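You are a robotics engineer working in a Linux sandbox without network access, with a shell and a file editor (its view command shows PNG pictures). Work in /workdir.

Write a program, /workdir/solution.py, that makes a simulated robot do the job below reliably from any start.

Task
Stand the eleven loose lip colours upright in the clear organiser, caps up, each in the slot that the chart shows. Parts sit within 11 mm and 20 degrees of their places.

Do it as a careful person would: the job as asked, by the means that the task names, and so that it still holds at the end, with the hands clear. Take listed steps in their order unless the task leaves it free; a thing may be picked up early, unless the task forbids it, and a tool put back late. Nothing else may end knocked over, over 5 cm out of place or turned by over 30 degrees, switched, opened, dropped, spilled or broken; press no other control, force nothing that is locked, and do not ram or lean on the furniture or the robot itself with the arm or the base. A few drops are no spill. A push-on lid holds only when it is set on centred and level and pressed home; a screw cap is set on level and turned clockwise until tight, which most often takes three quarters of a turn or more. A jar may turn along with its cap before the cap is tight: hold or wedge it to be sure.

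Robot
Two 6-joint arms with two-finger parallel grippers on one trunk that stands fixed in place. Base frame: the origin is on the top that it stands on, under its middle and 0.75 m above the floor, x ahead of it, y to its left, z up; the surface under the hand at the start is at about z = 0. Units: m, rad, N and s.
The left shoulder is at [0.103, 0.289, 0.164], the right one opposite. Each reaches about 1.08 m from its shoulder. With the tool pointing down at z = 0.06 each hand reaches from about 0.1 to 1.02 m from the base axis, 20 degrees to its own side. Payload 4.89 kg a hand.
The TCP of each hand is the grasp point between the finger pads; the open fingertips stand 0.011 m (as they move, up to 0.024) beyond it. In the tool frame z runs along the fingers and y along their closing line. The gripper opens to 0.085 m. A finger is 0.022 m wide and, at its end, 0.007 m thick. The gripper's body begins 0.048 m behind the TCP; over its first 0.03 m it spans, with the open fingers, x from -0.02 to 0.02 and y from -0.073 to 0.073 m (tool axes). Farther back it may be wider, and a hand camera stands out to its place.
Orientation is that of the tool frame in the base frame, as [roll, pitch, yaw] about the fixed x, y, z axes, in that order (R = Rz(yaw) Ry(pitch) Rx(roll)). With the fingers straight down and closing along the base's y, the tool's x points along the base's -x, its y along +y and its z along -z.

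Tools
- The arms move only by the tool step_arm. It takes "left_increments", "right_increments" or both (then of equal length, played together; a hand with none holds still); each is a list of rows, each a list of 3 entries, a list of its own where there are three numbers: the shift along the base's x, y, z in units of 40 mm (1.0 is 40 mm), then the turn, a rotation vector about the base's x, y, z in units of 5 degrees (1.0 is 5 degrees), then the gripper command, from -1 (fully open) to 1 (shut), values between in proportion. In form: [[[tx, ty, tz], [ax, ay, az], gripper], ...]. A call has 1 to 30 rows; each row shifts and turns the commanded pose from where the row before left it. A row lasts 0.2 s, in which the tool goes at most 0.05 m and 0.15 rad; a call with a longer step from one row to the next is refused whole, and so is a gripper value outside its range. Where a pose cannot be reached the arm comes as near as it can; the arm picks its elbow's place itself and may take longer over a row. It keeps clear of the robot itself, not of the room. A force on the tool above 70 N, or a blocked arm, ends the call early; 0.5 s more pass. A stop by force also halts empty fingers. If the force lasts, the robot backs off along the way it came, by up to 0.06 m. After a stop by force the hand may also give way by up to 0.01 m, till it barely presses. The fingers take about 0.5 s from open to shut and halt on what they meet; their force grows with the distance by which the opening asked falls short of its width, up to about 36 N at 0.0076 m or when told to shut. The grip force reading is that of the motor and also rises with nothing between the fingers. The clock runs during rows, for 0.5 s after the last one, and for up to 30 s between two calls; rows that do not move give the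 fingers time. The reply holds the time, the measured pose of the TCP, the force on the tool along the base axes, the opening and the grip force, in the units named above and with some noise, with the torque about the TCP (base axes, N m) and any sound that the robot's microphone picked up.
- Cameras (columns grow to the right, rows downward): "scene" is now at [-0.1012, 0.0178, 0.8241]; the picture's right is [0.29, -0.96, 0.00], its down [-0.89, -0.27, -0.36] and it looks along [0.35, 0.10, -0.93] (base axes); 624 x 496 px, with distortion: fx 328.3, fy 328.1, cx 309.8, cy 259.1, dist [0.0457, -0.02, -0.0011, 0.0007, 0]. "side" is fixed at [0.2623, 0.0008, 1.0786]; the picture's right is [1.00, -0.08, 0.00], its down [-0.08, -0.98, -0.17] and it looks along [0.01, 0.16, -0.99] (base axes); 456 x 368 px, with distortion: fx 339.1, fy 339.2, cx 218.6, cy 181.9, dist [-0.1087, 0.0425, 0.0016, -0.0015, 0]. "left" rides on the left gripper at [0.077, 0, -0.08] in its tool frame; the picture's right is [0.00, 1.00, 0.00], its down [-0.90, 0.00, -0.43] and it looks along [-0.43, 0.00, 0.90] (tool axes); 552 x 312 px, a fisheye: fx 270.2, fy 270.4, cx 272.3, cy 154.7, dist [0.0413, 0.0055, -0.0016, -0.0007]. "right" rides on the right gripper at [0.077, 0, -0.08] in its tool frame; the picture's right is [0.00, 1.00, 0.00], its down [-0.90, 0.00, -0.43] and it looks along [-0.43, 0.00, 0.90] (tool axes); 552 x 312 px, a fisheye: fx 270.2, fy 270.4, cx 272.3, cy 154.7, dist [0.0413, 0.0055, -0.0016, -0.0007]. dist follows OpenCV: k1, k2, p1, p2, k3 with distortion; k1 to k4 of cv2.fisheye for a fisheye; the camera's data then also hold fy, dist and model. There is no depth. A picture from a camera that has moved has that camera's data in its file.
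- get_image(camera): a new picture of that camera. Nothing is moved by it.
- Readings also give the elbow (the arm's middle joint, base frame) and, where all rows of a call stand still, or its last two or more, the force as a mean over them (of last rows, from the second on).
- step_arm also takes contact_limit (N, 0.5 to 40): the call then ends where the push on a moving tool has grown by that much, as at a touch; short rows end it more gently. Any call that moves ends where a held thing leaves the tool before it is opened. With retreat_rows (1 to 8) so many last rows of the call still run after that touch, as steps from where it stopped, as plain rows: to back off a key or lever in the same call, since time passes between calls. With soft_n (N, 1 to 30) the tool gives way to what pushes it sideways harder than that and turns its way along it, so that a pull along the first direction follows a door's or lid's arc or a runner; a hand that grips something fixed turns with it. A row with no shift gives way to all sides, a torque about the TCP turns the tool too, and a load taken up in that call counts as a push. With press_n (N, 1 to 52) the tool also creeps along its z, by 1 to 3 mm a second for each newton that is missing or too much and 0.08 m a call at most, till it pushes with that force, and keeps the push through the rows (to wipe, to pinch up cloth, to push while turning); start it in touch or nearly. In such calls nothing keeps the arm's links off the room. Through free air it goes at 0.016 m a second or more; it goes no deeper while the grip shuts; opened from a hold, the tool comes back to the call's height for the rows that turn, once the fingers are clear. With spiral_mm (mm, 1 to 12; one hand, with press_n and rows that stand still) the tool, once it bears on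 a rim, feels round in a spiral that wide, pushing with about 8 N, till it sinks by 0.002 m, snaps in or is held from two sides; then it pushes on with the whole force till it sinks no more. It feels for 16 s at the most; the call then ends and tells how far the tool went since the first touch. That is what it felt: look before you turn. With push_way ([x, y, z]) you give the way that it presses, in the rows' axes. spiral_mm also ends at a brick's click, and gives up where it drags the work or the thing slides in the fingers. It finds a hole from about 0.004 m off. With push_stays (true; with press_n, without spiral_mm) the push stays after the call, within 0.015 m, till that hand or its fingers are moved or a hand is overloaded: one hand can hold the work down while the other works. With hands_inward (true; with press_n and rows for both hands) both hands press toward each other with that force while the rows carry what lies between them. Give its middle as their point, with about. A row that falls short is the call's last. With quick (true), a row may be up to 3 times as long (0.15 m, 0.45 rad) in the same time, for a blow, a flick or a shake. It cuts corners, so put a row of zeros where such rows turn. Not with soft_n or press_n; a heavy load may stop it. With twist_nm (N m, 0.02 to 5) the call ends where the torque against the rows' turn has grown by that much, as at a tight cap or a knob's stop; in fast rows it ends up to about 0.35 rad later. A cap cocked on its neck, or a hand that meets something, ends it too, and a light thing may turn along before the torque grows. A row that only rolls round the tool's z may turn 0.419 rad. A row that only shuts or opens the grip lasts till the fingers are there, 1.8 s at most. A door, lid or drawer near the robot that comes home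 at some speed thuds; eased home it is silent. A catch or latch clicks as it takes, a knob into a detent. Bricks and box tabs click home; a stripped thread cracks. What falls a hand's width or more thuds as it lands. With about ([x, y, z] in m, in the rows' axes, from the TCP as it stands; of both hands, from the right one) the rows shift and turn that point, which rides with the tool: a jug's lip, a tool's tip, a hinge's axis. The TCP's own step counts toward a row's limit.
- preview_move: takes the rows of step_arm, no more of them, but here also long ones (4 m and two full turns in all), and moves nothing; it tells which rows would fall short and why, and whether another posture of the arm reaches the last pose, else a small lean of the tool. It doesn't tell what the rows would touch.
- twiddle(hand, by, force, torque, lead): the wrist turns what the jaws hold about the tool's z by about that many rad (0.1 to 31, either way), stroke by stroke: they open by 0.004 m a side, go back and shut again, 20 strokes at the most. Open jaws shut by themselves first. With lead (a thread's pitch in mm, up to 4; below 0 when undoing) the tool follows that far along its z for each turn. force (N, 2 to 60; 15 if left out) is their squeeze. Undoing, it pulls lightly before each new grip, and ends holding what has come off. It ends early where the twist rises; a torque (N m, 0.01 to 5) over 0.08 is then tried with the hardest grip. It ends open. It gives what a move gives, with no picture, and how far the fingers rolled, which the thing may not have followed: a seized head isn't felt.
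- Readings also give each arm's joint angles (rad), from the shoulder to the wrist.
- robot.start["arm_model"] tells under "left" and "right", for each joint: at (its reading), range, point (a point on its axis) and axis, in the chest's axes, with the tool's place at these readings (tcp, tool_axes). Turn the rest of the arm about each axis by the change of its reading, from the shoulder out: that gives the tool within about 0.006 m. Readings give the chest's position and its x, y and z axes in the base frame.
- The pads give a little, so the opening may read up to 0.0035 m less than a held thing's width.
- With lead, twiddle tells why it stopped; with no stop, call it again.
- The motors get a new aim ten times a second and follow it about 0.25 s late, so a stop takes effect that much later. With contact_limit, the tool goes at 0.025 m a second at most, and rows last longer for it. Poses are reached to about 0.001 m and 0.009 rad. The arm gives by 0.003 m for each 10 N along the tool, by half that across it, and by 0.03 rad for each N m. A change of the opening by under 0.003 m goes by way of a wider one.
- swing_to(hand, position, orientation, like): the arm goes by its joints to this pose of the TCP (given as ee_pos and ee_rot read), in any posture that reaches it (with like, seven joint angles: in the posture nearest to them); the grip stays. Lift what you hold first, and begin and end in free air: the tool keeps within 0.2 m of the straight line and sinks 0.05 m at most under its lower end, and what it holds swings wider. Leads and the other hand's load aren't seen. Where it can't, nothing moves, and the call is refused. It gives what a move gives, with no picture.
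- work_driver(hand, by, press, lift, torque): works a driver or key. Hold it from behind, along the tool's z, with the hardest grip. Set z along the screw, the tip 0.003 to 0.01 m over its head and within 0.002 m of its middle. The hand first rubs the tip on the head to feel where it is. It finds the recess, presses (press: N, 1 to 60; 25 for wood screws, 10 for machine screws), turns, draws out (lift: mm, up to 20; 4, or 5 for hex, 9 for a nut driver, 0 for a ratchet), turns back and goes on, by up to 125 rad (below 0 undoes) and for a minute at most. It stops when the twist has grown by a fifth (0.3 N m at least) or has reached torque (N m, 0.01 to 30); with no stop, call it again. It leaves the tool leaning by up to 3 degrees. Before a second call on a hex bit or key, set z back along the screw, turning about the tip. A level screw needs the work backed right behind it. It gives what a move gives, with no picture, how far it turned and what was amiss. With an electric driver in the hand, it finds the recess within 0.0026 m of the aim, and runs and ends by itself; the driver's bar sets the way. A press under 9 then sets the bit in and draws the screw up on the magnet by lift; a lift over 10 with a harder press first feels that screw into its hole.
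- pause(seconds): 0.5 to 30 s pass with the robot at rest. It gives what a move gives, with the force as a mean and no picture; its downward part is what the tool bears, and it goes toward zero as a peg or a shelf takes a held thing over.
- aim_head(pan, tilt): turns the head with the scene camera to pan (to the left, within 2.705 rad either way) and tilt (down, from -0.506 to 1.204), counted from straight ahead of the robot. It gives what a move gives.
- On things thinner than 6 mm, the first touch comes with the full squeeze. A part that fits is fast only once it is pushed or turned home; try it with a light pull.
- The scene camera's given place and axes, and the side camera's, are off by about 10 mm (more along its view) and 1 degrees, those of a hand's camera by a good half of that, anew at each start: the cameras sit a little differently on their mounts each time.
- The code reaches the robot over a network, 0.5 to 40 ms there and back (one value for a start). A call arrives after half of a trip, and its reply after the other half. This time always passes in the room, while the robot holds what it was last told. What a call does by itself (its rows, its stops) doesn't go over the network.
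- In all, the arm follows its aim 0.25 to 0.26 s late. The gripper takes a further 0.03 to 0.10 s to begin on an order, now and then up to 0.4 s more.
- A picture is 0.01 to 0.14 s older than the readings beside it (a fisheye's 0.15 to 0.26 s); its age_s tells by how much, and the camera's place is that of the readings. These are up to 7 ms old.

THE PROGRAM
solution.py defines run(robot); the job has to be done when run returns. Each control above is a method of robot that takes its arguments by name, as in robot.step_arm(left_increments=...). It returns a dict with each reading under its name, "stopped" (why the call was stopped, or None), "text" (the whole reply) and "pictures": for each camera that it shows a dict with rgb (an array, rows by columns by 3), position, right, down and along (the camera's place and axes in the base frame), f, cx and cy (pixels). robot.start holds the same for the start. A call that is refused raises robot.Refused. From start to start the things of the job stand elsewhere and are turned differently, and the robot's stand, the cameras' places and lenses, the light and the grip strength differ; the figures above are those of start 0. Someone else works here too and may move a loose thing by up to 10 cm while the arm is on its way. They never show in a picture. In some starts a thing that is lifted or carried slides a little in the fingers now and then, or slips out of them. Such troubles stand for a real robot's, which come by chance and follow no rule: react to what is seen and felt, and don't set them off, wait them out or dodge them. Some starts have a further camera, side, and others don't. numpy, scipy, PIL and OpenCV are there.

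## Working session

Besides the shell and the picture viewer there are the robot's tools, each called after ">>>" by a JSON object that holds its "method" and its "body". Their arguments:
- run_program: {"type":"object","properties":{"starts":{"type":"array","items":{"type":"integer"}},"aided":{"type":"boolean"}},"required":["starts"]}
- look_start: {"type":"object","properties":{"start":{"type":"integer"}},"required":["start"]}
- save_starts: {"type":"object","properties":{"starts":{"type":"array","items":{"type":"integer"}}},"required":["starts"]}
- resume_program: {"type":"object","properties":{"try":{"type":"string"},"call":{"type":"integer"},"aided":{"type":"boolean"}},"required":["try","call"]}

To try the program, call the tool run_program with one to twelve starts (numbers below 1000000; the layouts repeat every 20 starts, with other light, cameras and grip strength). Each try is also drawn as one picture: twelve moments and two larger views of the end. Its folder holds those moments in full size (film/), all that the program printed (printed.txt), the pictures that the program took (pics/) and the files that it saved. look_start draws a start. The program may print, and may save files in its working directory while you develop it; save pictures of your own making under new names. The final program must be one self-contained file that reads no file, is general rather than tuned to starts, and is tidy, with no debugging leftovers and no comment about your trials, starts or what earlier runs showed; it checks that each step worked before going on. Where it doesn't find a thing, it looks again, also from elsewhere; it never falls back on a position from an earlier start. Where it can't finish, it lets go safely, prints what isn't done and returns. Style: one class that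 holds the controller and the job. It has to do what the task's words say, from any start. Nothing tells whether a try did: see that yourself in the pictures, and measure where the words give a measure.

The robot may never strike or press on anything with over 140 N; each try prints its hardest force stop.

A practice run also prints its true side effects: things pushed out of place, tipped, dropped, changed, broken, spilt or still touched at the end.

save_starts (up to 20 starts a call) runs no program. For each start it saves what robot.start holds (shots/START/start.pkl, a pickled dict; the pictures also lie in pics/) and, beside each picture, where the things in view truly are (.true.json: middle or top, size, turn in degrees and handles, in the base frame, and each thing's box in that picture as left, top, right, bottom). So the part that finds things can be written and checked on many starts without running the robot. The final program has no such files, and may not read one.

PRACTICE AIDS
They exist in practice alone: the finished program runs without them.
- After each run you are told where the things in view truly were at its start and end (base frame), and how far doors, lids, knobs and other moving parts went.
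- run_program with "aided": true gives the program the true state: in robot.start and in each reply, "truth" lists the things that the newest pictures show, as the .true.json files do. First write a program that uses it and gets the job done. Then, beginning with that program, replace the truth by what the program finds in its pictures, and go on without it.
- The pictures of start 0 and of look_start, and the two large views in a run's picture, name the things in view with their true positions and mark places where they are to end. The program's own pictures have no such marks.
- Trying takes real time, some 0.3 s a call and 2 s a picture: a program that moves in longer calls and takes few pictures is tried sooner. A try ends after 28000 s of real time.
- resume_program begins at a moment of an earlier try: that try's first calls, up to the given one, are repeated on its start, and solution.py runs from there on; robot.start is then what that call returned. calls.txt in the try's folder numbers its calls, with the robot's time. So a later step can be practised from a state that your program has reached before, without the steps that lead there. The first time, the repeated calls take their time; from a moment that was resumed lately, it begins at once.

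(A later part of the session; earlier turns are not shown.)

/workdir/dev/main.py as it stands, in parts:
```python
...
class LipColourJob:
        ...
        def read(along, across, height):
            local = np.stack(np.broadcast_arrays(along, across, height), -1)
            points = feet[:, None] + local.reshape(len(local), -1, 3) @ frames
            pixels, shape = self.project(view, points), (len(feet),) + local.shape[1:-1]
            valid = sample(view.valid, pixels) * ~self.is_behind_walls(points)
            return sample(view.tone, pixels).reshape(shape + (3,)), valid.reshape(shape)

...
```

>>> {"method": "run_program", "body": {"starts": [48,51,53,55], "aided": true}}

```text
start 48: the program ran to its end; ended at 811 s after 623 calls; force stops 0; side effects: none; picture: runs/040_start48/film.png
truly, at the start (base frame, m): slim nude lip gloss middle [0.272, -0.161, 0.007], turned -91.0 degrees; coral lip gloss middle [0.241, -0.263, 0.007], turned -92.0 degrees; spare mauve lip gloss middle [0.233, 0.036, 0.008], turned -94.0 degrees; rose lip gloss middle [0.243, 0.123, 0.007], turned -97.0 degrees; grey lip gloss middle [0.286, -0.01, 0.008], turned -84.0 degrees; lilac lip gloss middle [0.234, -0.325, 0.008], turned -117.0 degrees; black lipstick middle [0.239, -0.058, 0.014], turned 164.0 degrees; blush pink lip gloss middle [0.261, -0.215, 0.009], turned -102.0 degrees; yellow lip gloss middle [0.22, 0.166, 0.011], turned -92.0 degrees; spare cherry lip gloss middle [0.263, -0.119, 0.008], turned -102.0 degrees; red and white lipstick middle [0.343, 0.064, 0.015], turned 40.0 degrees; grey-blue click pen button middle [0.598, 0.276, 0.168], slid to -0.0 (shut 0.0, open 0.005); white and lime pen button middle [0.614, 0.263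, 0.166], slid to -0.0 (shut 0.0, open 0.005); lilac highlighter pen cap middle [0.57, 0.215, 0.123], turned -58.0 degrees; gold pen cap middle [0.618, 0.246, 0.148], turned -59.0 degrees; grey-capped pen cap middle [0.557, 0.226, 0.119], turned -59.0 degrees
truly, at the end (base frame, m): slim nude lip gloss middle [0.374, -0.102, 0.05], turned 72.0 degrees; coral lip gloss middle [0.374, -0.126, 0.042], turned 89.0 degrees; spare mauve lip gloss middle [0.375, -0.154, 0.045], turned 125.0 degrees; rose lip gloss middle [0.376, -0.179, 0.043], turned 136.0 degrees; grey lip gloss middle [0.376, -0.205, 0.03], turned 125.0 degrees; lilac lip gloss middle [0.377, -0.231, 0.044], turned 135.0 degrees; black lipstick middle [0.348, -0.1, 0.017], turned 119.0 degrees; blush pink lip gloss middle [0.349, -0.126, 0.033], turned 26.0 degrees; yellow lip gloss middle [0.349, -0.151, 0.032], turned 68.0 degrees; spare cherry lip gloss middle [0.349, -0.206, 0.04], turned -103.0 degrees; red and white lipstick middle [0.351, -0.23, 0.018], turned 34.0 degrees; slim nude lip gloss wand middle [0.374, -0.102, 0.079], turned 72.0 degrees; beige square lip gloss wand middle [0.427, -0.1, 0.103], turned -90.0 degrees; plum lip gloss wand middle [0.427, -0.122, 0.103], turned -90.0 degrees; square dusty pink lip gloss wand middle [0.401, -0.101, 0.079], turned -90.0 degrees; dark teal lip gloss wand middle [0.427, -0.147, 0.103], turned -90.0 degrees
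truly, parts that move: grey-blue click pen button slides from 0 (shut) to 5 (open) mm: -0 at the start, -0 to -0 on the way, -0 at the end; white and lime pen button slides from 0 (shut) to 5 (open) mm: -0 at the start, -0 to -0 on the way, -0 at the end
All eleven stand in their slots.
troubles 0 clock 811.1 real 978

start 51: the program ran to its end; ended at 847 s after 633 calls; force stops 0; side effects: none; picture: runs/040_start51/film.png
truly, at the start (base frame, m): slim nude lip gloss middle [0.186, -0.079, 0.007], turned -88.0 degrees; coral lip gloss middle [0.218, -0.169, 0.007], turned -98.0 degrees; spare mauve lip gloss middle [0.182, 0.13, 0.008], turned -98.0 degrees; rose lip gloss middle [0.195, 0.217, 0.007], turned -96.0 degrees; grey lip gloss middle [0.256, 0.065, 0.008], turned -90.0 degrees; lilac lip gloss middle [0.223, -0.214, 0.008], turned -90.0 degrees; black lipstick middle [0.166, 0.028, 0.014], turned 3.0 degrees; blush pink lip gloss middle [0.225, -0.12, 0.009], turned -88.0 degrees; yellow lip gloss middle [0.177, 0.267, 0.011], turned -82.0 degrees; spare cherry lip gloss middle [0.189, -0.024, 0.008], turned -97.0 degrees; red and white lipstick middle [0.253, 0.268, 0.015], turned 156.0 degrees; lip colour chart middle [0.495, 0.083, 0.17], turned -85.0 degrees; beige square lip gloss wand middle [0.377, 0.0, 0.103], turned -90.0 degrees; plum lip gloss wand middle [0.377, -0.022, 0.103], turned -90.0 degrees; dark teal lip gloss wand middle [0.377, -0.047, 0.103], turned -90.0 degrees; lamp head middle [0.5, 0.67, 0.153], turned to -0.1 degrees (shut -15.0, open 50.0)
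truly, at the end (base frame, m): slim nude lip gloss middle [0.324, 0.0, 0.05], turned 66.0 degrees; coral lip gloss middle [0.323, -0.024, 0.042], turned 89.0 degrees; spare mauve lip gloss middle [0.325, -0.053, 0.045], turned 126.0 degrees; rose lip gloss middle [0.324, -0.078, 0.043], turned 146.0 degrees; grey lip gloss middle [0.326, -0.105, 0.03], turned 130.0 degrees; lilac lip gloss middle [0.325, -0.129, 0.044], turned 135.0 degrees; black lipstick middle [0.298, 0.0, 0.017], turned -47.0 degrees; blush pink lip gloss middle [0.298, -0.024, 0.033], turned 26.0 degrees; yellow lip gloss middle [0.298, -0.053, 0.032], turned 79.0 degrees; spare cherry lip gloss middle [0.298, -0.105, 0.04], turned -105.0 degrees; red and white lipstick middle [0.3, -0.131, 0.018], turned 66.0 degrees; slim nude lip gloss wand middle [0.324, 0.0, 0.079], turned 66.0 degrees; beige square lip gloss wand middle [0.376, 0.0, 0.103], turned -90.0 degrees; plum lip gloss wand middle [0.377, -0.022, 0.103], turned -90.0 degrees; square dusty pink lip gloss wand middle [0.351, -0.001, 0.079], turned -90.0 degrees; coral lip gloss wand middle [0.323, -0.024, 0.067], turned 89.0 degrees
truly, parts that move: lamp head turns from -15 (shut) to 50 (open) degrees: -0.1 at the start, -0.1 to -0.1 on the way, -0.1 at the end; grey-blue click pen button slides from 0 (shut) to 5 (open) mm: -0 at the start, -0 to -0 on the way, -0 at the end; white and lime pen button slides from 0 (shut) to 5 (open) mm: -0 at the start, -0 to -0 on the way, -0 at the end
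All eleven stand in their slots.
troubles 0 clock 846.9 real 1023

start 53: the program ran to its end; ended at 869 s after 660 calls; force stops 0; side effects: none; picture: runs/040_start53/film.png
truly, at the start (base frame, m): slim nude lip gloss middle [0.245, -0.166, 0.007], turned -90.0 degrees; coral lip gloss middle [0.248, -0.249, 0.007], turned -93.0 degrees; spare mauve lip gloss middle [0.231, 0.041, 0.008], turned -80.0 degrees; rose lip gloss middle [0.252, 0.103, 0.007], turned -100.0 degrees; grey lip gloss middle [0.245, -0.024, 0.008], turned -104.0 degrees; lilac lip gloss middle [0.231, -0.31, 0.008], turned -93.0 degrees; black lipstick middle [0.311, -0.05, 0.014], turned -167.0 degrees; blush pink lip gloss middle [0.23, -0.207, 0.009], turned -98.0 degrees; yellow lip gloss middle [0.237, 0.161, 0.011], turned -91.0 degrees; spare cherry lip gloss middle [0.239, -0.114, 0.008], turned -111.0 degrees; red and white lipstick middle [0.399, 0.129, 0.015], turned -137.0 degrees; lilac highlighter pen cap middle [0.57, 0.215, 0.123], turned -58.0 degrees; grey-capped pen cap middle [0.557, 0.226, 0.119], turned -59.0 degrees; green-capped pen cap middle [0.552, 0.242, 0.123], turned -59.0 degrees; grey-blue click pen button middle [0.598, 0.276, 0.168], slid to -0.0 (shut 0.0, open 0.005); white and lime pen button middle [0.614, 0.263, 0.166], slid to -0.0 (shut 0.0, open 0.005)
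truly, at the end (base frame, m): slim nude lip gloss middle [0.373, -0.1, 0.05], turned 63.0 degrees; coral lip gloss middle [0.374, -0.126, 0.042], turned 91.0 degrees; spare mauve lip gloss middle [0.374, -0.153, 0.045], turned 132.0 degrees; rose lip gloss middle [0.375, -0.179, 0.043], turned 146.0 degrees; grey lip gloss middle [0.374, -0.205, 0.03], turned 126.0 degrees; lilac lip gloss middle [0.377, -0.229, 0.044], turned 164.0 degrees; black lipstick middle [0.348, -0.099, 0.017], turned 128.0 degrees; blush pink lip gloss middle [0.346, -0.127, 0.033], turned 24.0 degrees; yellow lip gloss middle [0.349, -0.154, 0.032], turned 21.0 degrees; spare cherry lip gloss middle [0.348, -0.205, 0.04], turned -107.0 degrees; red and white lipstick middle [0.351, -0.232, 0.018], turned 71.0 degrees; slim nude lip gloss wand middle [0.373, -0.1, 0.079], turned 63.0 degrees; beige square lip gloss wand middle [0.426, -0.101, 0.103], turned -90.0 degrees; plum lip gloss wand middle [0.427, -0.123, 0.103], turned -90.0 degrees; square dusty pink lip gloss wand middle [0.4, -0.101, 0.079], turned -90.0 degrees; dark teal lip gloss wand middle [0.427, -0.148, 0.103], turned -90.0 degrees
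truly, parts that move: grey-blue click pen button slides from 0 (shut) to 5 (open) mm: -0 at the start, -0 to -0 on the way, -0 at the end; white and lime pen button slides from 0 (shut) to 5 (open) mm: -0 at the start, -0 to -0 on the way, -0 at the end
All eleven stand in their slots.
troubles 2 clock 869.3 real 1027

start 55: the program ran to its end; ended at 824 s after 620 calls; force stops 0; side effects: none; picture: runs/040_start55/film.png
truly, at the start (base frame, m): slim nude lip gloss middle [0.243, -0.124, 0.007], turned -98.0 degrees; coral lip gloss middle [0.269, -0.211, 0.007], turned -97.0 degrees; spare mauve lip gloss middle [0.244, 0.081, 0.008], turned -89.0 degrees; rose lip gloss middle [0.229, 0.173, 0.007], turned -91.0 degrees; grey lip gloss middle [0.235, 0.037, 0.008], turned -83.0 degrees; lilac lip gloss middle [0.228, -0.258, 0.008], turned -81.0 degrees; black lipstick middle [0.31, -0.001, 0.014], turned 56.0 degrees; blush pink lip gloss middle [0.249, -0.166, 0.009], turned -82.0 degrees; yellow lip gloss middle [0.232, 0.225, 0.011], turned -92.0 degrees; spare cherry lip gloss middle [0.231, -0.073, 0.008], turned -84.0 degrees; red and white lipstick middle [0.318, 0.095, 0.015], turned 154.0 degrees; grey-blue click pen button middle [0.598, 0.326, 0.168], slid to -0.0 (shut 0.0, open 0.005); white and lime pen button middle [0.614, 0.313, 0.166], slid to -0.0 (shut 0.0, open 0.005); green-capped pen cap middle [0.552, 0.292, 0.123], turned -59.0 degrees; lilac highlighter pen cap middle [0.57, 0.265, 0.123], turned -58.0 degrees; grey-capped pen cap middle [0.557, 0.276, 0.119], turned -59.0 degrees
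truly, at the end (base frame, m): slim nude lip gloss middle [0.375, -0.049, 0.05], turned 69.0 degrees; coral lip gloss middle [0.374, -0.077, 0.042], turned 88.0 degrees; spare mauve lip gloss middle [0.375, -0.103, 0.045], turned 131.0 degrees; rose lip gloss middle [0.375, -0.127, 0.043], turned 133.0 degrees; grey lip gloss middle [0.376, -0.154, 0.03], turned 130.0 degrees; lilac lip gloss middle [0.376, -0.179, 0.044], turned 135.0 degrees; black lipstick middle [0.347, -0.049, 0.017], turned -4.0 degrees; blush pink lip gloss middle [0.35, -0.075, 0.033], turned 25.0 degrees; yellow lip gloss middle [0.349, -0.104, 0.032], turned 70.0 degrees; spare cherry lip gloss middle [0.349, -0.156, 0.04], turned -104.0 degrees; red and white lipstick middle [0.35, -0.18, 0.018], turned 134.0 degrees; slim nude lip gloss wand middle [0.375, -0.049, 0.079], turned 69.0 degrees; beige square lip gloss wand middle [0.426, -0.051, 0.103], turned -90.0 degrees; plum lip gloss wand middle [0.427, -0.073, 0.103], turned -90.0 degrees; square dusty pink lip gloss wand middle [0.4, -0.051, 0.079], turned -90.0 degrees; dark teal lip gloss wand middle [0.427, -0.098, 0.103], turned -90.0 degrees
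truly, parts that move: grey-blue click pen button slides from 0 (shut) to 5 (open) mm: -0 at the start, -0 to -0 on the way, -0 at the end; white and lime pen button slides from 0 (shut) to 5 (open) mm: -0 at the start, -0 to -0 on the way, -0 at the end
All eleven stand in their slots.
troubles 0 clock 823.9 real 1007
```

```bash
cd /workdir && cat mk.sh && ./mk.sh && cmp solution.py dev/main.py && wc -l solution.py && awk 'length>120' solution.py | wc -l && python -m pyflakes solution.py; python -c "import ast;ast.parse(open('solution.py').read())"; ls runs | tail -3
```

```text
#!/bin/bash
cd /workdir; cat dev/main.py > solution.py; for h in "$@"; do cat dev/$h.py >> solution.py; done; python -m py_compile solution.py
1608 solution.py
0
040_start51
040_start53
040_start55
python3.13: No module named pyflakes
```

```bash
cd /workdir && sed -n 1,420p solution.py
```

```text
"""Stand the eleven loose lip colours in the clear organiser, caps up, as the chart shows.

The right arm is parked and the left one does the work, guided by its hand camera. A lying
tube is first laid on a free part of the desk, then taken by its cap with the hand at 45 degrees,
so that a quarter turn of the hand stands it up. Every move is checked beforehand against a model
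of the hand and of the things seen, and every step is checked afterwards.

A pose is [x, y, z, yaw, tilt]: the TCP in metres, then degrees. At tilt 0 the fingers point down;
a positive tilt swings them toward the yaw direction, with the camera underneath.
A tone is (brightness, red, blue), as logarithms relative to the bare desk.
"""
from copy import copy
from functools import lru_cache
from itertools import islice, product
from types import SimpleNamespace

import cv2
import numpy as np
from scipy.ndimage import map_coordinates, maximum_filter
from scipy.optimize import least_squares, linear_sum_assignment
from scipy.spatial import cKDTree
from scipy.spatial.distance import cdist
from scipy.spatial.transform import Rotation
from scipy.special import expit

# Diameter, length, height of the seam under the cap and height at which the cap is held, then the coloured
# bands from the foot up: from, to, width (all in mm) and tone.
TUBES = {
    "red and white lipstick": (20, 73, 28, 62, [(0, 28, 20, -.35, .53, -.04), (28, 73, 20, .08, .01, 0)]),
    "black lipstick": (19, 69, 26, 59, [(0, 69, 19, -1.4, 0, .02)]),
    "yellow gloss": (22, 83, 49, 68, [(6, 48, 15.5, -.06, .13, -.28), (48, 78, 15.5, -.03, .12, -.27)]),
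    "pale pink gloss": (18, 80, 50, 69, [(3.5, 48.5, 14, 0, .1, .01), (48.5, 73.5, 12, -.05, .08, .03)]),
    "lilac gloss": (18, 95, 63.5, 88, [(1.5, 18.5, 15, -.3, .085, .04), (18.5, 96.5, 17.5, -.35, .075, .18)]),
    "grey gloss": (17, 97, 34, 90, [(11, 25.5, 6, -.52, .26, -.04), (25.5, 33, 16.5, -.52, .52, -.08),
                                    (33, 96.5, 17, -.18, .02, .04)]),
    "rose gloss": (13, 95, 61.5, 88, [(1, 39, 13, -.5, .53, -.01), (39, 62, 13, -.29, .26, 0),
                                      (62, 96, 13, -.11, .12, -.04)]),
    "mauve gloss": (15, 100, 64, 93, [(7.5, 64, 11.5, -.18, .19, .055), (64, 101, 15, .04, .03, -.05)]),
    "coral gloss": (14, 97, 59.5, 90, [(7, 59, 11.5, -.3, .38, -.045), (59, 97, 14, -.15, .07, -.09)]),
    "nude gloss": (13, 118, 75.5, 110, [(0, 75.5, 13, -.13, .21, -.075), (75.5, 118, 13, -.14, .2, -.09)]),
    "cherry gloss": (15, 100, 64, 92, [(7.5, 64, 11.5, -.37, .41, .005), (64, 101, 15, .02, .03, -.05)]),
}
SQUARE_CAPS, DOMED_CAPS = ("grey gloss", "mauve gloss", "coral gloss", "cherry gloss"), ("yellow gloss",)

# The organiser: four rows of six slots under a rim that rises toward the back. The two back rows are full,
# of tubes that reach so high and so far from the middle of their slots.
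PITCH = np.array([.02588, .02616])
FRONT_RIM, RIM_RISE = .0177, .461
SLOT_WIDTH, SLOT_FLOORS = .024, (.003, .008)
BACK_ROWS = {2: (.121, .0095), 3: (.151, .011)}

# The chart: its lean, the width of a cell, the spans of the front and the second row up its face,
# and the tones of each drawing in two stretches above the foot of its cell.
CHART_LEAN, CHART_CELL = 71, .0517
CHART_ROWS = ((.09, .205), (.221, .339))
CHART_HEIGHTS = np.r_[np.linspace(.016, .028, 5), np.linspace(.038, .047, 5)]
DRAWINGS = {
    "red and white lipstick": (-.15, .5, -.06, .15, .08, -.02),
    "black lipstick": (-1.16, .05, 0, -1.17, .05, 0),
    "yellow gloss": (-.27, .26, -.8, -.2, .23, -.75),
    "pale pink gloss": (.08, .22, .07, .05, .22, .07),
    "lilac gloss": (-.08, .1, .14, -.1, .1, .19),
    "grey gloss": (-.4, .48, -.06, -.02, .15, .06),
    "rose gloss": (-.4, .6, 0, -.24, .35, .01),
    "mauve gloss": (-.3, .41, .13, -.3, .4, .13),
    "coral gloss": (-.39, .72, -.09, -.38, .71, -.09),
    "nude gloss": (.03, .24, -.06, .03, .24, -.06),
    "cherry gloss": (-.66, .95, .09, -.67, .96, .09),
}

# The hand, in the tool frame.
FULL_OPENING = .085
PAD_HALF, PAD_TIP = .011, .0243
PAD_CORNER = np.array([-PAD_HALF, 0, PAD_TIP])
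CAMERA = np.array([.077, 0, -.08])
SIGHT = np.array([-.32, 0, .947])
FINGER_BOXES = np.array([[(-.011, 0, -.014), (.011, .0072, PAD_TIP)], [(-.0075, 0, -.014), (.0075, .0135, .0185)],
                         [(-.014, -.002, -.034), (.014, .034, -.013)]])
BODY_BOXES = np.array([[(-.02, -.073, -.085), (.02, .073, -.034)], [(-.056, -.04, -.14), (.065, .04, -.068)],
                       [(.06, -.018, -.1), (.096, .018, -.062)], [(-.045, -.045, -.3), (.045, .045, -.14)]])
WRIST_BACK, WRIST_LINK, WRIST_SIDE, WRIST_RADIUS = .242, .1, .134, .058
# The arm's root, with the margin that it keeps round itself: aside from its axis, height and radius.
SHOULDER_BALLS = np.array([(0, .05, .1), (0, .12, .085), (.04, .163, .085), (.1, .163, .085), (.158, .163, .085),
                           (.138, .23, .075), (.138, .3, .075)])
POST = np.array([-.08, 0])

# Free play of the open fingers round a tube, and the lengths of rows for free, close and feeling moves.
GRIP_PLAY, RELEASE_PLAY = .012, .004
BRISK, CAREFUL, FEELING = .035, .01, .0015
TOUCH_FORCE = 3
# Places where a tube may be laid for the grip on its cap (ahead and left of the organiser) and the ways
# that it may point there, and places on which the search for a missing tube looks.
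STAGES = list(product((.05, .07, .025, -.02), (.19, .24, .15, .29)))
STAGE_TURNS = (75, 90, 55, 165, -15)
SEARCH_SPOTS = [(-.09, .28), (-.09, .06), (-.09, -.16), (.03, .22), (-.22, .14), (-.22, -.1), (.03, -.2), (-.02, 0)]
# How high the hand keeps over the desk while a tube may stand unseen on it, and otherwise.
HIGH_HEADROOM, LOW_HEADROOM = .085, .02
SEAT_YAWS = np.arange(-80, 81, 5.)
# The yaws, tilts and distances from which the organiser is looked over, and how much more than on the
# open desk tones may stray there.
REVIEW_ANGLES = [(0, -5, .26), (-50, 28, .21), (-25, 15, .21), (0, 42, .21), (25, 15, .21), (50, 28, .21)]
CLUTTER_SLACK = 1.6
UPRIGHT, PLAIN_SLANT = np.cos(np.radians(17)), .045
MOST_FAILURES = 6

UP, LEVEL = np.array([0, 0, 1.]), np.eye(3)[:2]
TONES = np.array([[1 / 3, 1 / 3, 1 / 3], [1, -1, 0], [0, -1, 1]], np.float32)


def heading(degrees):
    angle = np.radians(degrees)
    return np.stack([np.cos(angle), np.sin(angle), 0 * angle], -1)


def bearing(vector):
    return np.degrees(np.arctan2(vector[..., 1], vector[..., 0]))


def unit(vector):
    return vector / (np.linalg.norm(vector, axis=-1, keepdims=True) + 1e-12)


def tool_axes(yaw, tilt):
    turn = Rotation.from_euler("ZY", np.stack([yaw, np.negative(tilt)], -1), degrees=True)
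    return turn.as_matrix() * [-1, 1, -1]


def shifted(pose, shift):
    return np.r_[pose[:3] + shift, pose[3:]]


def sample(image, pixels):
    return cv2.remap(image, pixels.astype(np.float32), None, cv2.INTER_LINEAR)


def likeness(tone, wanted, slack):
    """How well a tone agrees with the wanted one, from 0 to 1."""
    colour = np.abs(wanted[1:])
    spread = np.r_[.25 + .15 * abs(wanted[0]), .025 + .16 * colour + .04 * colour.max() - .02 * wanted[0]]
    return np.exp(-.5 * (((tone - wanted) / (slack * spread)) ** 2).sum(-1))


def contrast(difference):
    """How distinct a difference of tones is, from 0 to 1."""
    size = np.linalg.norm(difference / [.2, .06, .06], axis=-1)
    return size / (size + .7)


class LipColourJob:
    """The controller and the job. A step that fails raises RuntimeError, and the job takes it up anew."""

    def __init__(self, robot):
        self.robot = robot
        self.readings = dict(robot.start)
        self.base = np.array(robot.start["arm_model"]["left"]["point"][0]) * [1, 1, 0]
        self.opening = {"left": FULL_OPENING, "right": FULL_OPENING}
        self.mount = np.zeros(6)
        self.desk_tint = None
        self.organiser = None
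        self.chart = None
        self.headroom = HIGH_HEADROOM
        self.held = None
        self.tubes = []
        for name, (diameter, length, seam, hold, bands) in TUBES.items():
            bands = np.array(bands) / [1e3, 1e3, 1e3, 1, 1, 1]
            self.tubes.append(SimpleNamespace(
                name=name, radius=diameter / 2e3, length=length / 1e3, seam=seam / 1e3, hold_height=hold / 1e3,
                bands=bands, key_band=np.hypot(bands[:, 4], bands[:, 5]).argmax(),
                foot=None, axis=None, last_seen=None, ruled_out=[],
                slot=None, seat_rooms=None, placed=False, stuck=False, failures=0))

    # ------------------------------------------------------------------ moving

    def tool(self, hand="left"):
        """The measured place and axes of the tool."""
        axes = Rotation.from_euler("xyz", self.readings[hand + "_ee_rot"]).as_matrix()
        return np.array(self.readings[hand + "_ee_pos"]), axes

    def pose(self, hand="left"):
        """The measured pose, with the yaw wound up as far as the wrist is."""
        place, axes = self.tool(hand)
        yaw, pitch, _ = Rotation.from_matrix(axes * [-1, 1, -1]).as_euler("ZYX", degrees=True)
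        joints = np.degrees(self.readings[hand + "_joint angles"])
        wound = (joints[-1] - joints[0]) * (1 if hand == "left" else -1)
        return np.r_[place, yaw + 360 * round((wound - yaw) / 360), -pitch]

    @staticmethod
    def subdivide(path, step, turn):
        """Poses in small steps along a path, with a rest at each corner."""
        poses = []
        for a, b in zip(path, path[1:]):
            count = np.ceil(max(np.linalg.norm(b[:3] - a[:3]) / step, np.linalg.norm(b[3:] - a[3:]) / turn))
            poses += list(np.linspace(a, b, int(count) + 1)) if count else []
        return np.array(poses or path[:1])

    def grip_command(self, hand):
        return float(np.clip(1 - 2 * self.opening[hand] / FULL_OPENING, -1, 1))

    def rows(self, path, step, turn, hand="left"):
        poses = self.subdivide([self.pose(hand)] + list(path), step, turn)
        axes = tool_axes(poses[:, 3], poses[:, 4])
        axes[0] = self.tool(hand)[1]
        return [[((b[:3] - a[:3]) / .04).tolist(),
                 (Rotation.from_matrix(new @ old.T).as_rotvec(degrees=True) / 5).tolist(), self.grip_command(hand)]
                for a, b, old, new in zip(poses, poses[1:], axes, axes[1:])]

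    def play(self, rows, hand="left", **options):
        """Play rows; tell whether they were stopped, and notice a tube that has gone."""
        stopped = None
        for first in range(0, len(rows), 30):
            reply = self.robot.step_arm(**{hand + "_increments": rows[first:first + 30]}, **options)
            self.readings.update(reply)
            stopped = reply["stopped"] or "short by" in reply["text"]
            if stopped:
                break
        if self.held and not self.has(self.held.tube):
            tube = self.held.tube
            tube.last_seen = self.held_place()[0] + tube.length / 2 * self.held_place()[1]
            tube.foot = self.held = None
            self.set_opening(2 * tube.radius + RELEASE_PLAY)
            raise RuntimeError(f"the {tube.name} left the fingers")
        return bool(stopped)

    def move(self, path, step=BRISK, hand="left"):
        self.play(self.rows(path, step, 7, hand), hand)
        error = self.pose(hand) - path[-1]
        if np.linalg.norm(error[:3]) > .008 or np.abs(error[3:]).max() > 3:
            raise RuntimeError(f"the {hand} arm did not get where it was sent")

    def slide(self, *legs, **options):
        """Shift the tool without turning it; each leg is a shift and the length of its rows."""
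        rows = []
        for shift, step in legs:
            count = max(int(np.ceil(np.linalg.norm(shift) / step)), 1)
            rows += [[(shift / count / .04).tolist(), [0, 0, 0], self.grip_command("left")]] * count
        return self.play(rows, **options)

    def feel(self, point, step):
        """Bring the TCP gently to a point; tells whether it met something. A true touch comes again at once."""
        touch = None
        for _ in range(5):
            if not self.slide((point - self.tool()[0], step), contact_limit=TOUCH_FORCE):
                return False
            if touch is not None and np.linalg.norm(self.tool()[0] - touch) < .0012:
                break
            touch, step = self.tool()[0], min(step, FEELING)
        return True

    def set_opening(self, width):
        if width != self.opening["left"]:
            self.opening["left"] = width
            self.play([[[0, 0, 0], [0, 0, 0], self.grip_command("left")]])

    def has(self, tube):
        return abs(self.readings["left_grip_width"] - 2 * tube.radius) < .0035

    def objection(self, path):
        """Why the arm could not follow a path; empty where it can."""
        rows = next((rows for rows in (self.rows(path, step, 300 * step) for step in (.03, .05, .08, .15, .3))
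                     if len(rows) <= 30), None)
        try:
            text = self.robot.preview_move(left_increments=rows)["text"] if rows else ""
        except self.robot.Refused:
            return "refused"
        return text if "short" in text else ""

    # ------------------------------------------------------------------ keeping clear

    @staticmethod
    def hand_boxes(opening):
        finger = FINGER_BOXES + [0, opening / 2, 0]
        return np.concatenate([finger, np.sort(finger * [1, -1, 1], axis=1), BODY_BOXES])

    @staticmethod
    def tube_balls(foot, axis, radius, length, margin=0):
        """A tube as balls (x, y, z, radius): a string along its axis and a ring at either end."""
        string = foot + np.linspace(radius, length - radius, int(length / .005))[:, None] * axis
        across = unit(np.cross(axis, [.6, .5, .62]))
        ring = heading(np.arange(0, 360, 36)) @ [across, np.cross(axis, across), axis] * (radius - .002)
        rings = np.vstack([foot + .002 * axis + ring, foot + (length - .002) * axis + ring])
        return np.vstack([np.insert(string, 3, radius + margin, 1), np.insert(rings, 3, .002 + margin, 1)])

    def on_rim(self, row, column, organiser=None):
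        """Points of the rim's plane, counted in slots from the front and from the left."""
        x, y, yaw, rise = self.organiser if organiser is None else organiser
        back, left = np.asarray(row)[..., None] * PITCH[0], (3 - np.asarray(column)[..., None]) * PITCH[1]
        return [x, y, FRONT_RIM + rise] + back * (heading(yaw) + RIM_RISE * UP) + left * heading(yaw + 90)

    def slot_floor(self, slot):
        return np.r_[self.on_rim(slot[0] + .5, slot[1] + .5)[:2], SLOT_FLOORS[slot[0]]]

    def rim_grid(self, points):
        """The row and the column over which points lie."""
        across = heading(self.organiser[2] + np.array([0, -90])).T / PITCH
        return np.moveaxis((points - self.on_rim(0, 0)) @ across, -1, 0)

    def is_behind_walls(self, points):
        row, column = self.rim_grid(points)
        low = points[..., 2] < FRONT_RIM + RIM_RISE * PITCH[0] * (row - .3)
        return low & (abs(row - 2) < 2) & (abs(column - 3) < 3)

    def is_near_organiser(self, points, margin):
        row, column = self.rim_grid(np.array(points))
        return (np.maximum((abs(row - 2) - 2) * PITCH[0], (abs(column - 3) - 3) * PITCH[1]) < margin).any()

    def balls_of(self, tube, margin=0):
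        return self.tube_balls(tube.foot, tube.axis, tube.radius, tube.length, margin)

    def seated_balls(self, tube):
        """A tube in its slot, with the corners of a square cap, and without the top ring for a domed one."""
        radius = tube.radius * (1.2 if tube.name in SQUARE_CAPS else 1)
        balls = self.tube_balls(self.slot_floor(tube.slot), UP, radius, tube.length)
        return balls[:-10] if tube.name in DOMED_CAPS else balls

    def organiser_balls(self):
        """The organiser and the tubes in its back rows."""
        grid = np.array([(i, j) for i in range(13) for j in range(19) if i % 3 == 0 or j % 3 == 0]) / 3
        rim = self.on_rim(*grid.T)
        wall = rim[(grid[:, 0] == 0) | (grid[:, 1] % 6 == 0)] * [1, 1, .5]
        balls = [np.insert(np.vstack([rim, wall]), 3, .002, 1)]
        for (row, (top, radius)), column in product(BACK_ROWS.items(), range(6)):
            foot = self.on_rim(row + .5, column + .5)
            balls.append(self.tube_balls(foot, UP, radius, top - foot[2]))
        return np.vstack(balls)

    def fixed_balls(self):
        """The organiser and the clutter at both ends of the desk."""
        x, y = self.organiser[:2]
        books = [(x + ahead, y + left, 0, .03) for ahead, left in product(np.arange(-.12, .16, .025), (.44, .48, .52))]
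        toys = [(x + ahead, y - .43, .06, .07) for ahead in np.arange(-.04, .2, .04)]
        return np.vstack([self.organiser_balls(), books, toys])

    def obstacles(self, but=None):
        held = self.held and self.held.tube
        balls = [self.fixed_balls()] + [
            self.seated_balls(tube) if tube.placed else
            self.balls_of(tube, 0 if not self.is_on_desk(tube) else .004 if tube.axis[2] > .5 else .001)
            for tube in self.tubes if tube.foot is not None and tube is not but and tube is not held]
        if self.headroom == HIGH_HEADROOM and any(tube.last_seen is not None for tube in self.missing()):
            balls.append([(*self.on_rim(row, column)[:2], .1, .03) for row, column in product((0, 1.5), range(7))])
        return np.vstack(balls)

    def wrist(self, poses):
        """Centres of balls that cover the wrist's links, and the direction that the arm points in."""
        along = tool_axes(poses[:, 3], poses[:, 4])[:, :, 2]
        centre = poses[:, :3] - WRIST_BACK * along
        span = np.linalg.norm((centre - self.base)[:, :2], axis=1)
        pointing = bearing(centre - self.base) + np.degrees(np.arcsin(np.minimum(WRIST_SIDE / span, 1)))
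        side = heading(pointing + 90)
        link = WRIST_LINK * unit(np.cross(side, along))
        return np.stack([centre + k * link + j * WRIST_SIDE * side
                         for k, j in ((0, 0), (.5, 0), (1.2, 0), (1, .5), (1, 1))], 1), pointing

    def hand_gaps(self, poses, opening, centres, radii, most):
        """For each pose, how far the hand stays from some balls, up to a distance that is plenty."""
        gaps = np.full(len(poses), most)
        local = (centres - poses[:, None, :3]) @ tool_axes(poses[:, 3], poses[:, 4])
        for low, high in self.hand_boxes(opening):
            pose, ball = np.nonzero(np.maximum(low[2] - local[..., 2], local[..., 2] - high[2]) < radii + most)
            outside = np.maximum(low - local[pose, ball], local[pose, ball] - high)
            distance = np.linalg.norm(np.maximum(outside, 0), axis=1) + np.minimum(outside.max(1), 0)
            np.minimum.at(gaps, pose, distance - radii[ball])
        return gaps

    def reach(self, poses):
        """Roughly how far each pose is inside the arm's reach: off its shoulder, both bases and the post
        between them, and short of full stretch and of the wrist's end stop."""
        centres, pointing = self.wrist(poses)
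        own, other, post = [np.linalg.norm(centres[..., :2] - axis, axis=2)
                            for axis in (self.base[:2], self.base[:2] * [1, -1], POST)]
        shoulder = self.base + heading(pointing - 90)[:, None] * SHOULDER_BALLS[:, :1] + SHOULDER_BALLS[:, 1:2] * UP
        return np.min([self.hand_gaps(poses, .035, shoulder, SHOULDER_BALLS[:, 2], .15),
                       own[:, 0] - .22 - .5 * np.maximum(.33 - centres[:, 0, 2], 0), other.min(1) - .11,
                       post.min(1) - .1, .81 - own[:, -1], (170 - np.abs(poses[:, 3] - pointing)) / 500], 0)

    def clearance(self, poses, opening, balls, held=None):
        """For each pose, how far the hand, the wrist and a held tube stay from the balls and the chart,
        and how high they stay over the desk."""
        places, axes = poses[:, :3], tool_axes(poses[:, 3], poses[:, 4])
        gaps = self.hand_gaps(poses, opening, balls[:, :3], balls[:, 3], .03)
        centres = self.wrist(poses)[0]
        radii = np.full(centres.shape[1], WRIST_RADIUS)
        if held:
            own = self.tube_balls(held.foot, held.axis, held.tube.radius, held.tube.length)
            centres = np.hstack([centres, places[:, None] + own[:, :3] @ axes.transpose(0, 2, 1)])
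            radii = np.r_[radii, own[:, 3]]
        apart = np.array([(cdist(group, balls[:, :3]) - balls[:, 3]).min(1) for group in centres])
        gaps = np.minimum(gaps, (apart - radii).min(1))
        corners = np.array([corner for box in self.hand_boxes(opening) for corner in product(*box.T)])
        points = np.hstack([centres, places[:, None] + corners @ axes.transpose(0, 2, 1)])
        radii = np.r_[radii, np.zeros(len(corners))]
        x, y, yaw = self.chart[:3] if self.chart is not None else self.organiser[:3] + [.125, 0, 0]
        facing = np.cos(np.radians(CHART_LEAN)) * UP - np.sin(np.radians(CHART_LEAN)) * heading(yaw)
        gaps = np.minimum(gaps, ((points - [x, y, 0]) @ facing - radii).min(1) - .008)
        return gaps, (points[..., 2] - radii).min(1)

    def room(self, poses, opening, balls, held=None, floor=-.002):
        """The clearance of poses; -1 for those that are too low or out of reach."""
        poses = np.array(poses)
        gaps, heights = self.clearance(poses, opening, balls, held)
        return np.where((self.reach(poses) > 0) & (heights > floor), gaps, -1)

    def finger_gap(self):
        return 2 * self.held.tube.radius if self.held else self.opening["left"]

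    def is_clear(self, path, balls, margin):
        """A path has to keep a margin from everything and its headroom over the desk, though above its ends
        it may be as close and as low as they are."""
        poses = self.subdivide(path, .008, 4)
        reach = self.reach(poses)
        if reach.min() < min(reach[0], reach[-1], 0) - .002:
            return False
        gaps, heights = self.clearance(poses, self.finger_gap(), balls, self.held)
        travel = np.r_[0, np.cumsum(np.linalg.norm(np.diff(poses, axis=0) * [1, 1, 0, .002, .002], axis=1))]

        def kept(values, plenty, slope):
            needed = np.minimum(values[0] + slope * travel, values[-1] + slope * (travel[-1] - travel))
            return (values >= np.minimum(needed - .0015, plenty - .001)).all()

        return kept(gaps, margin, .15) and kept(heights, self.headroom, .3)
```

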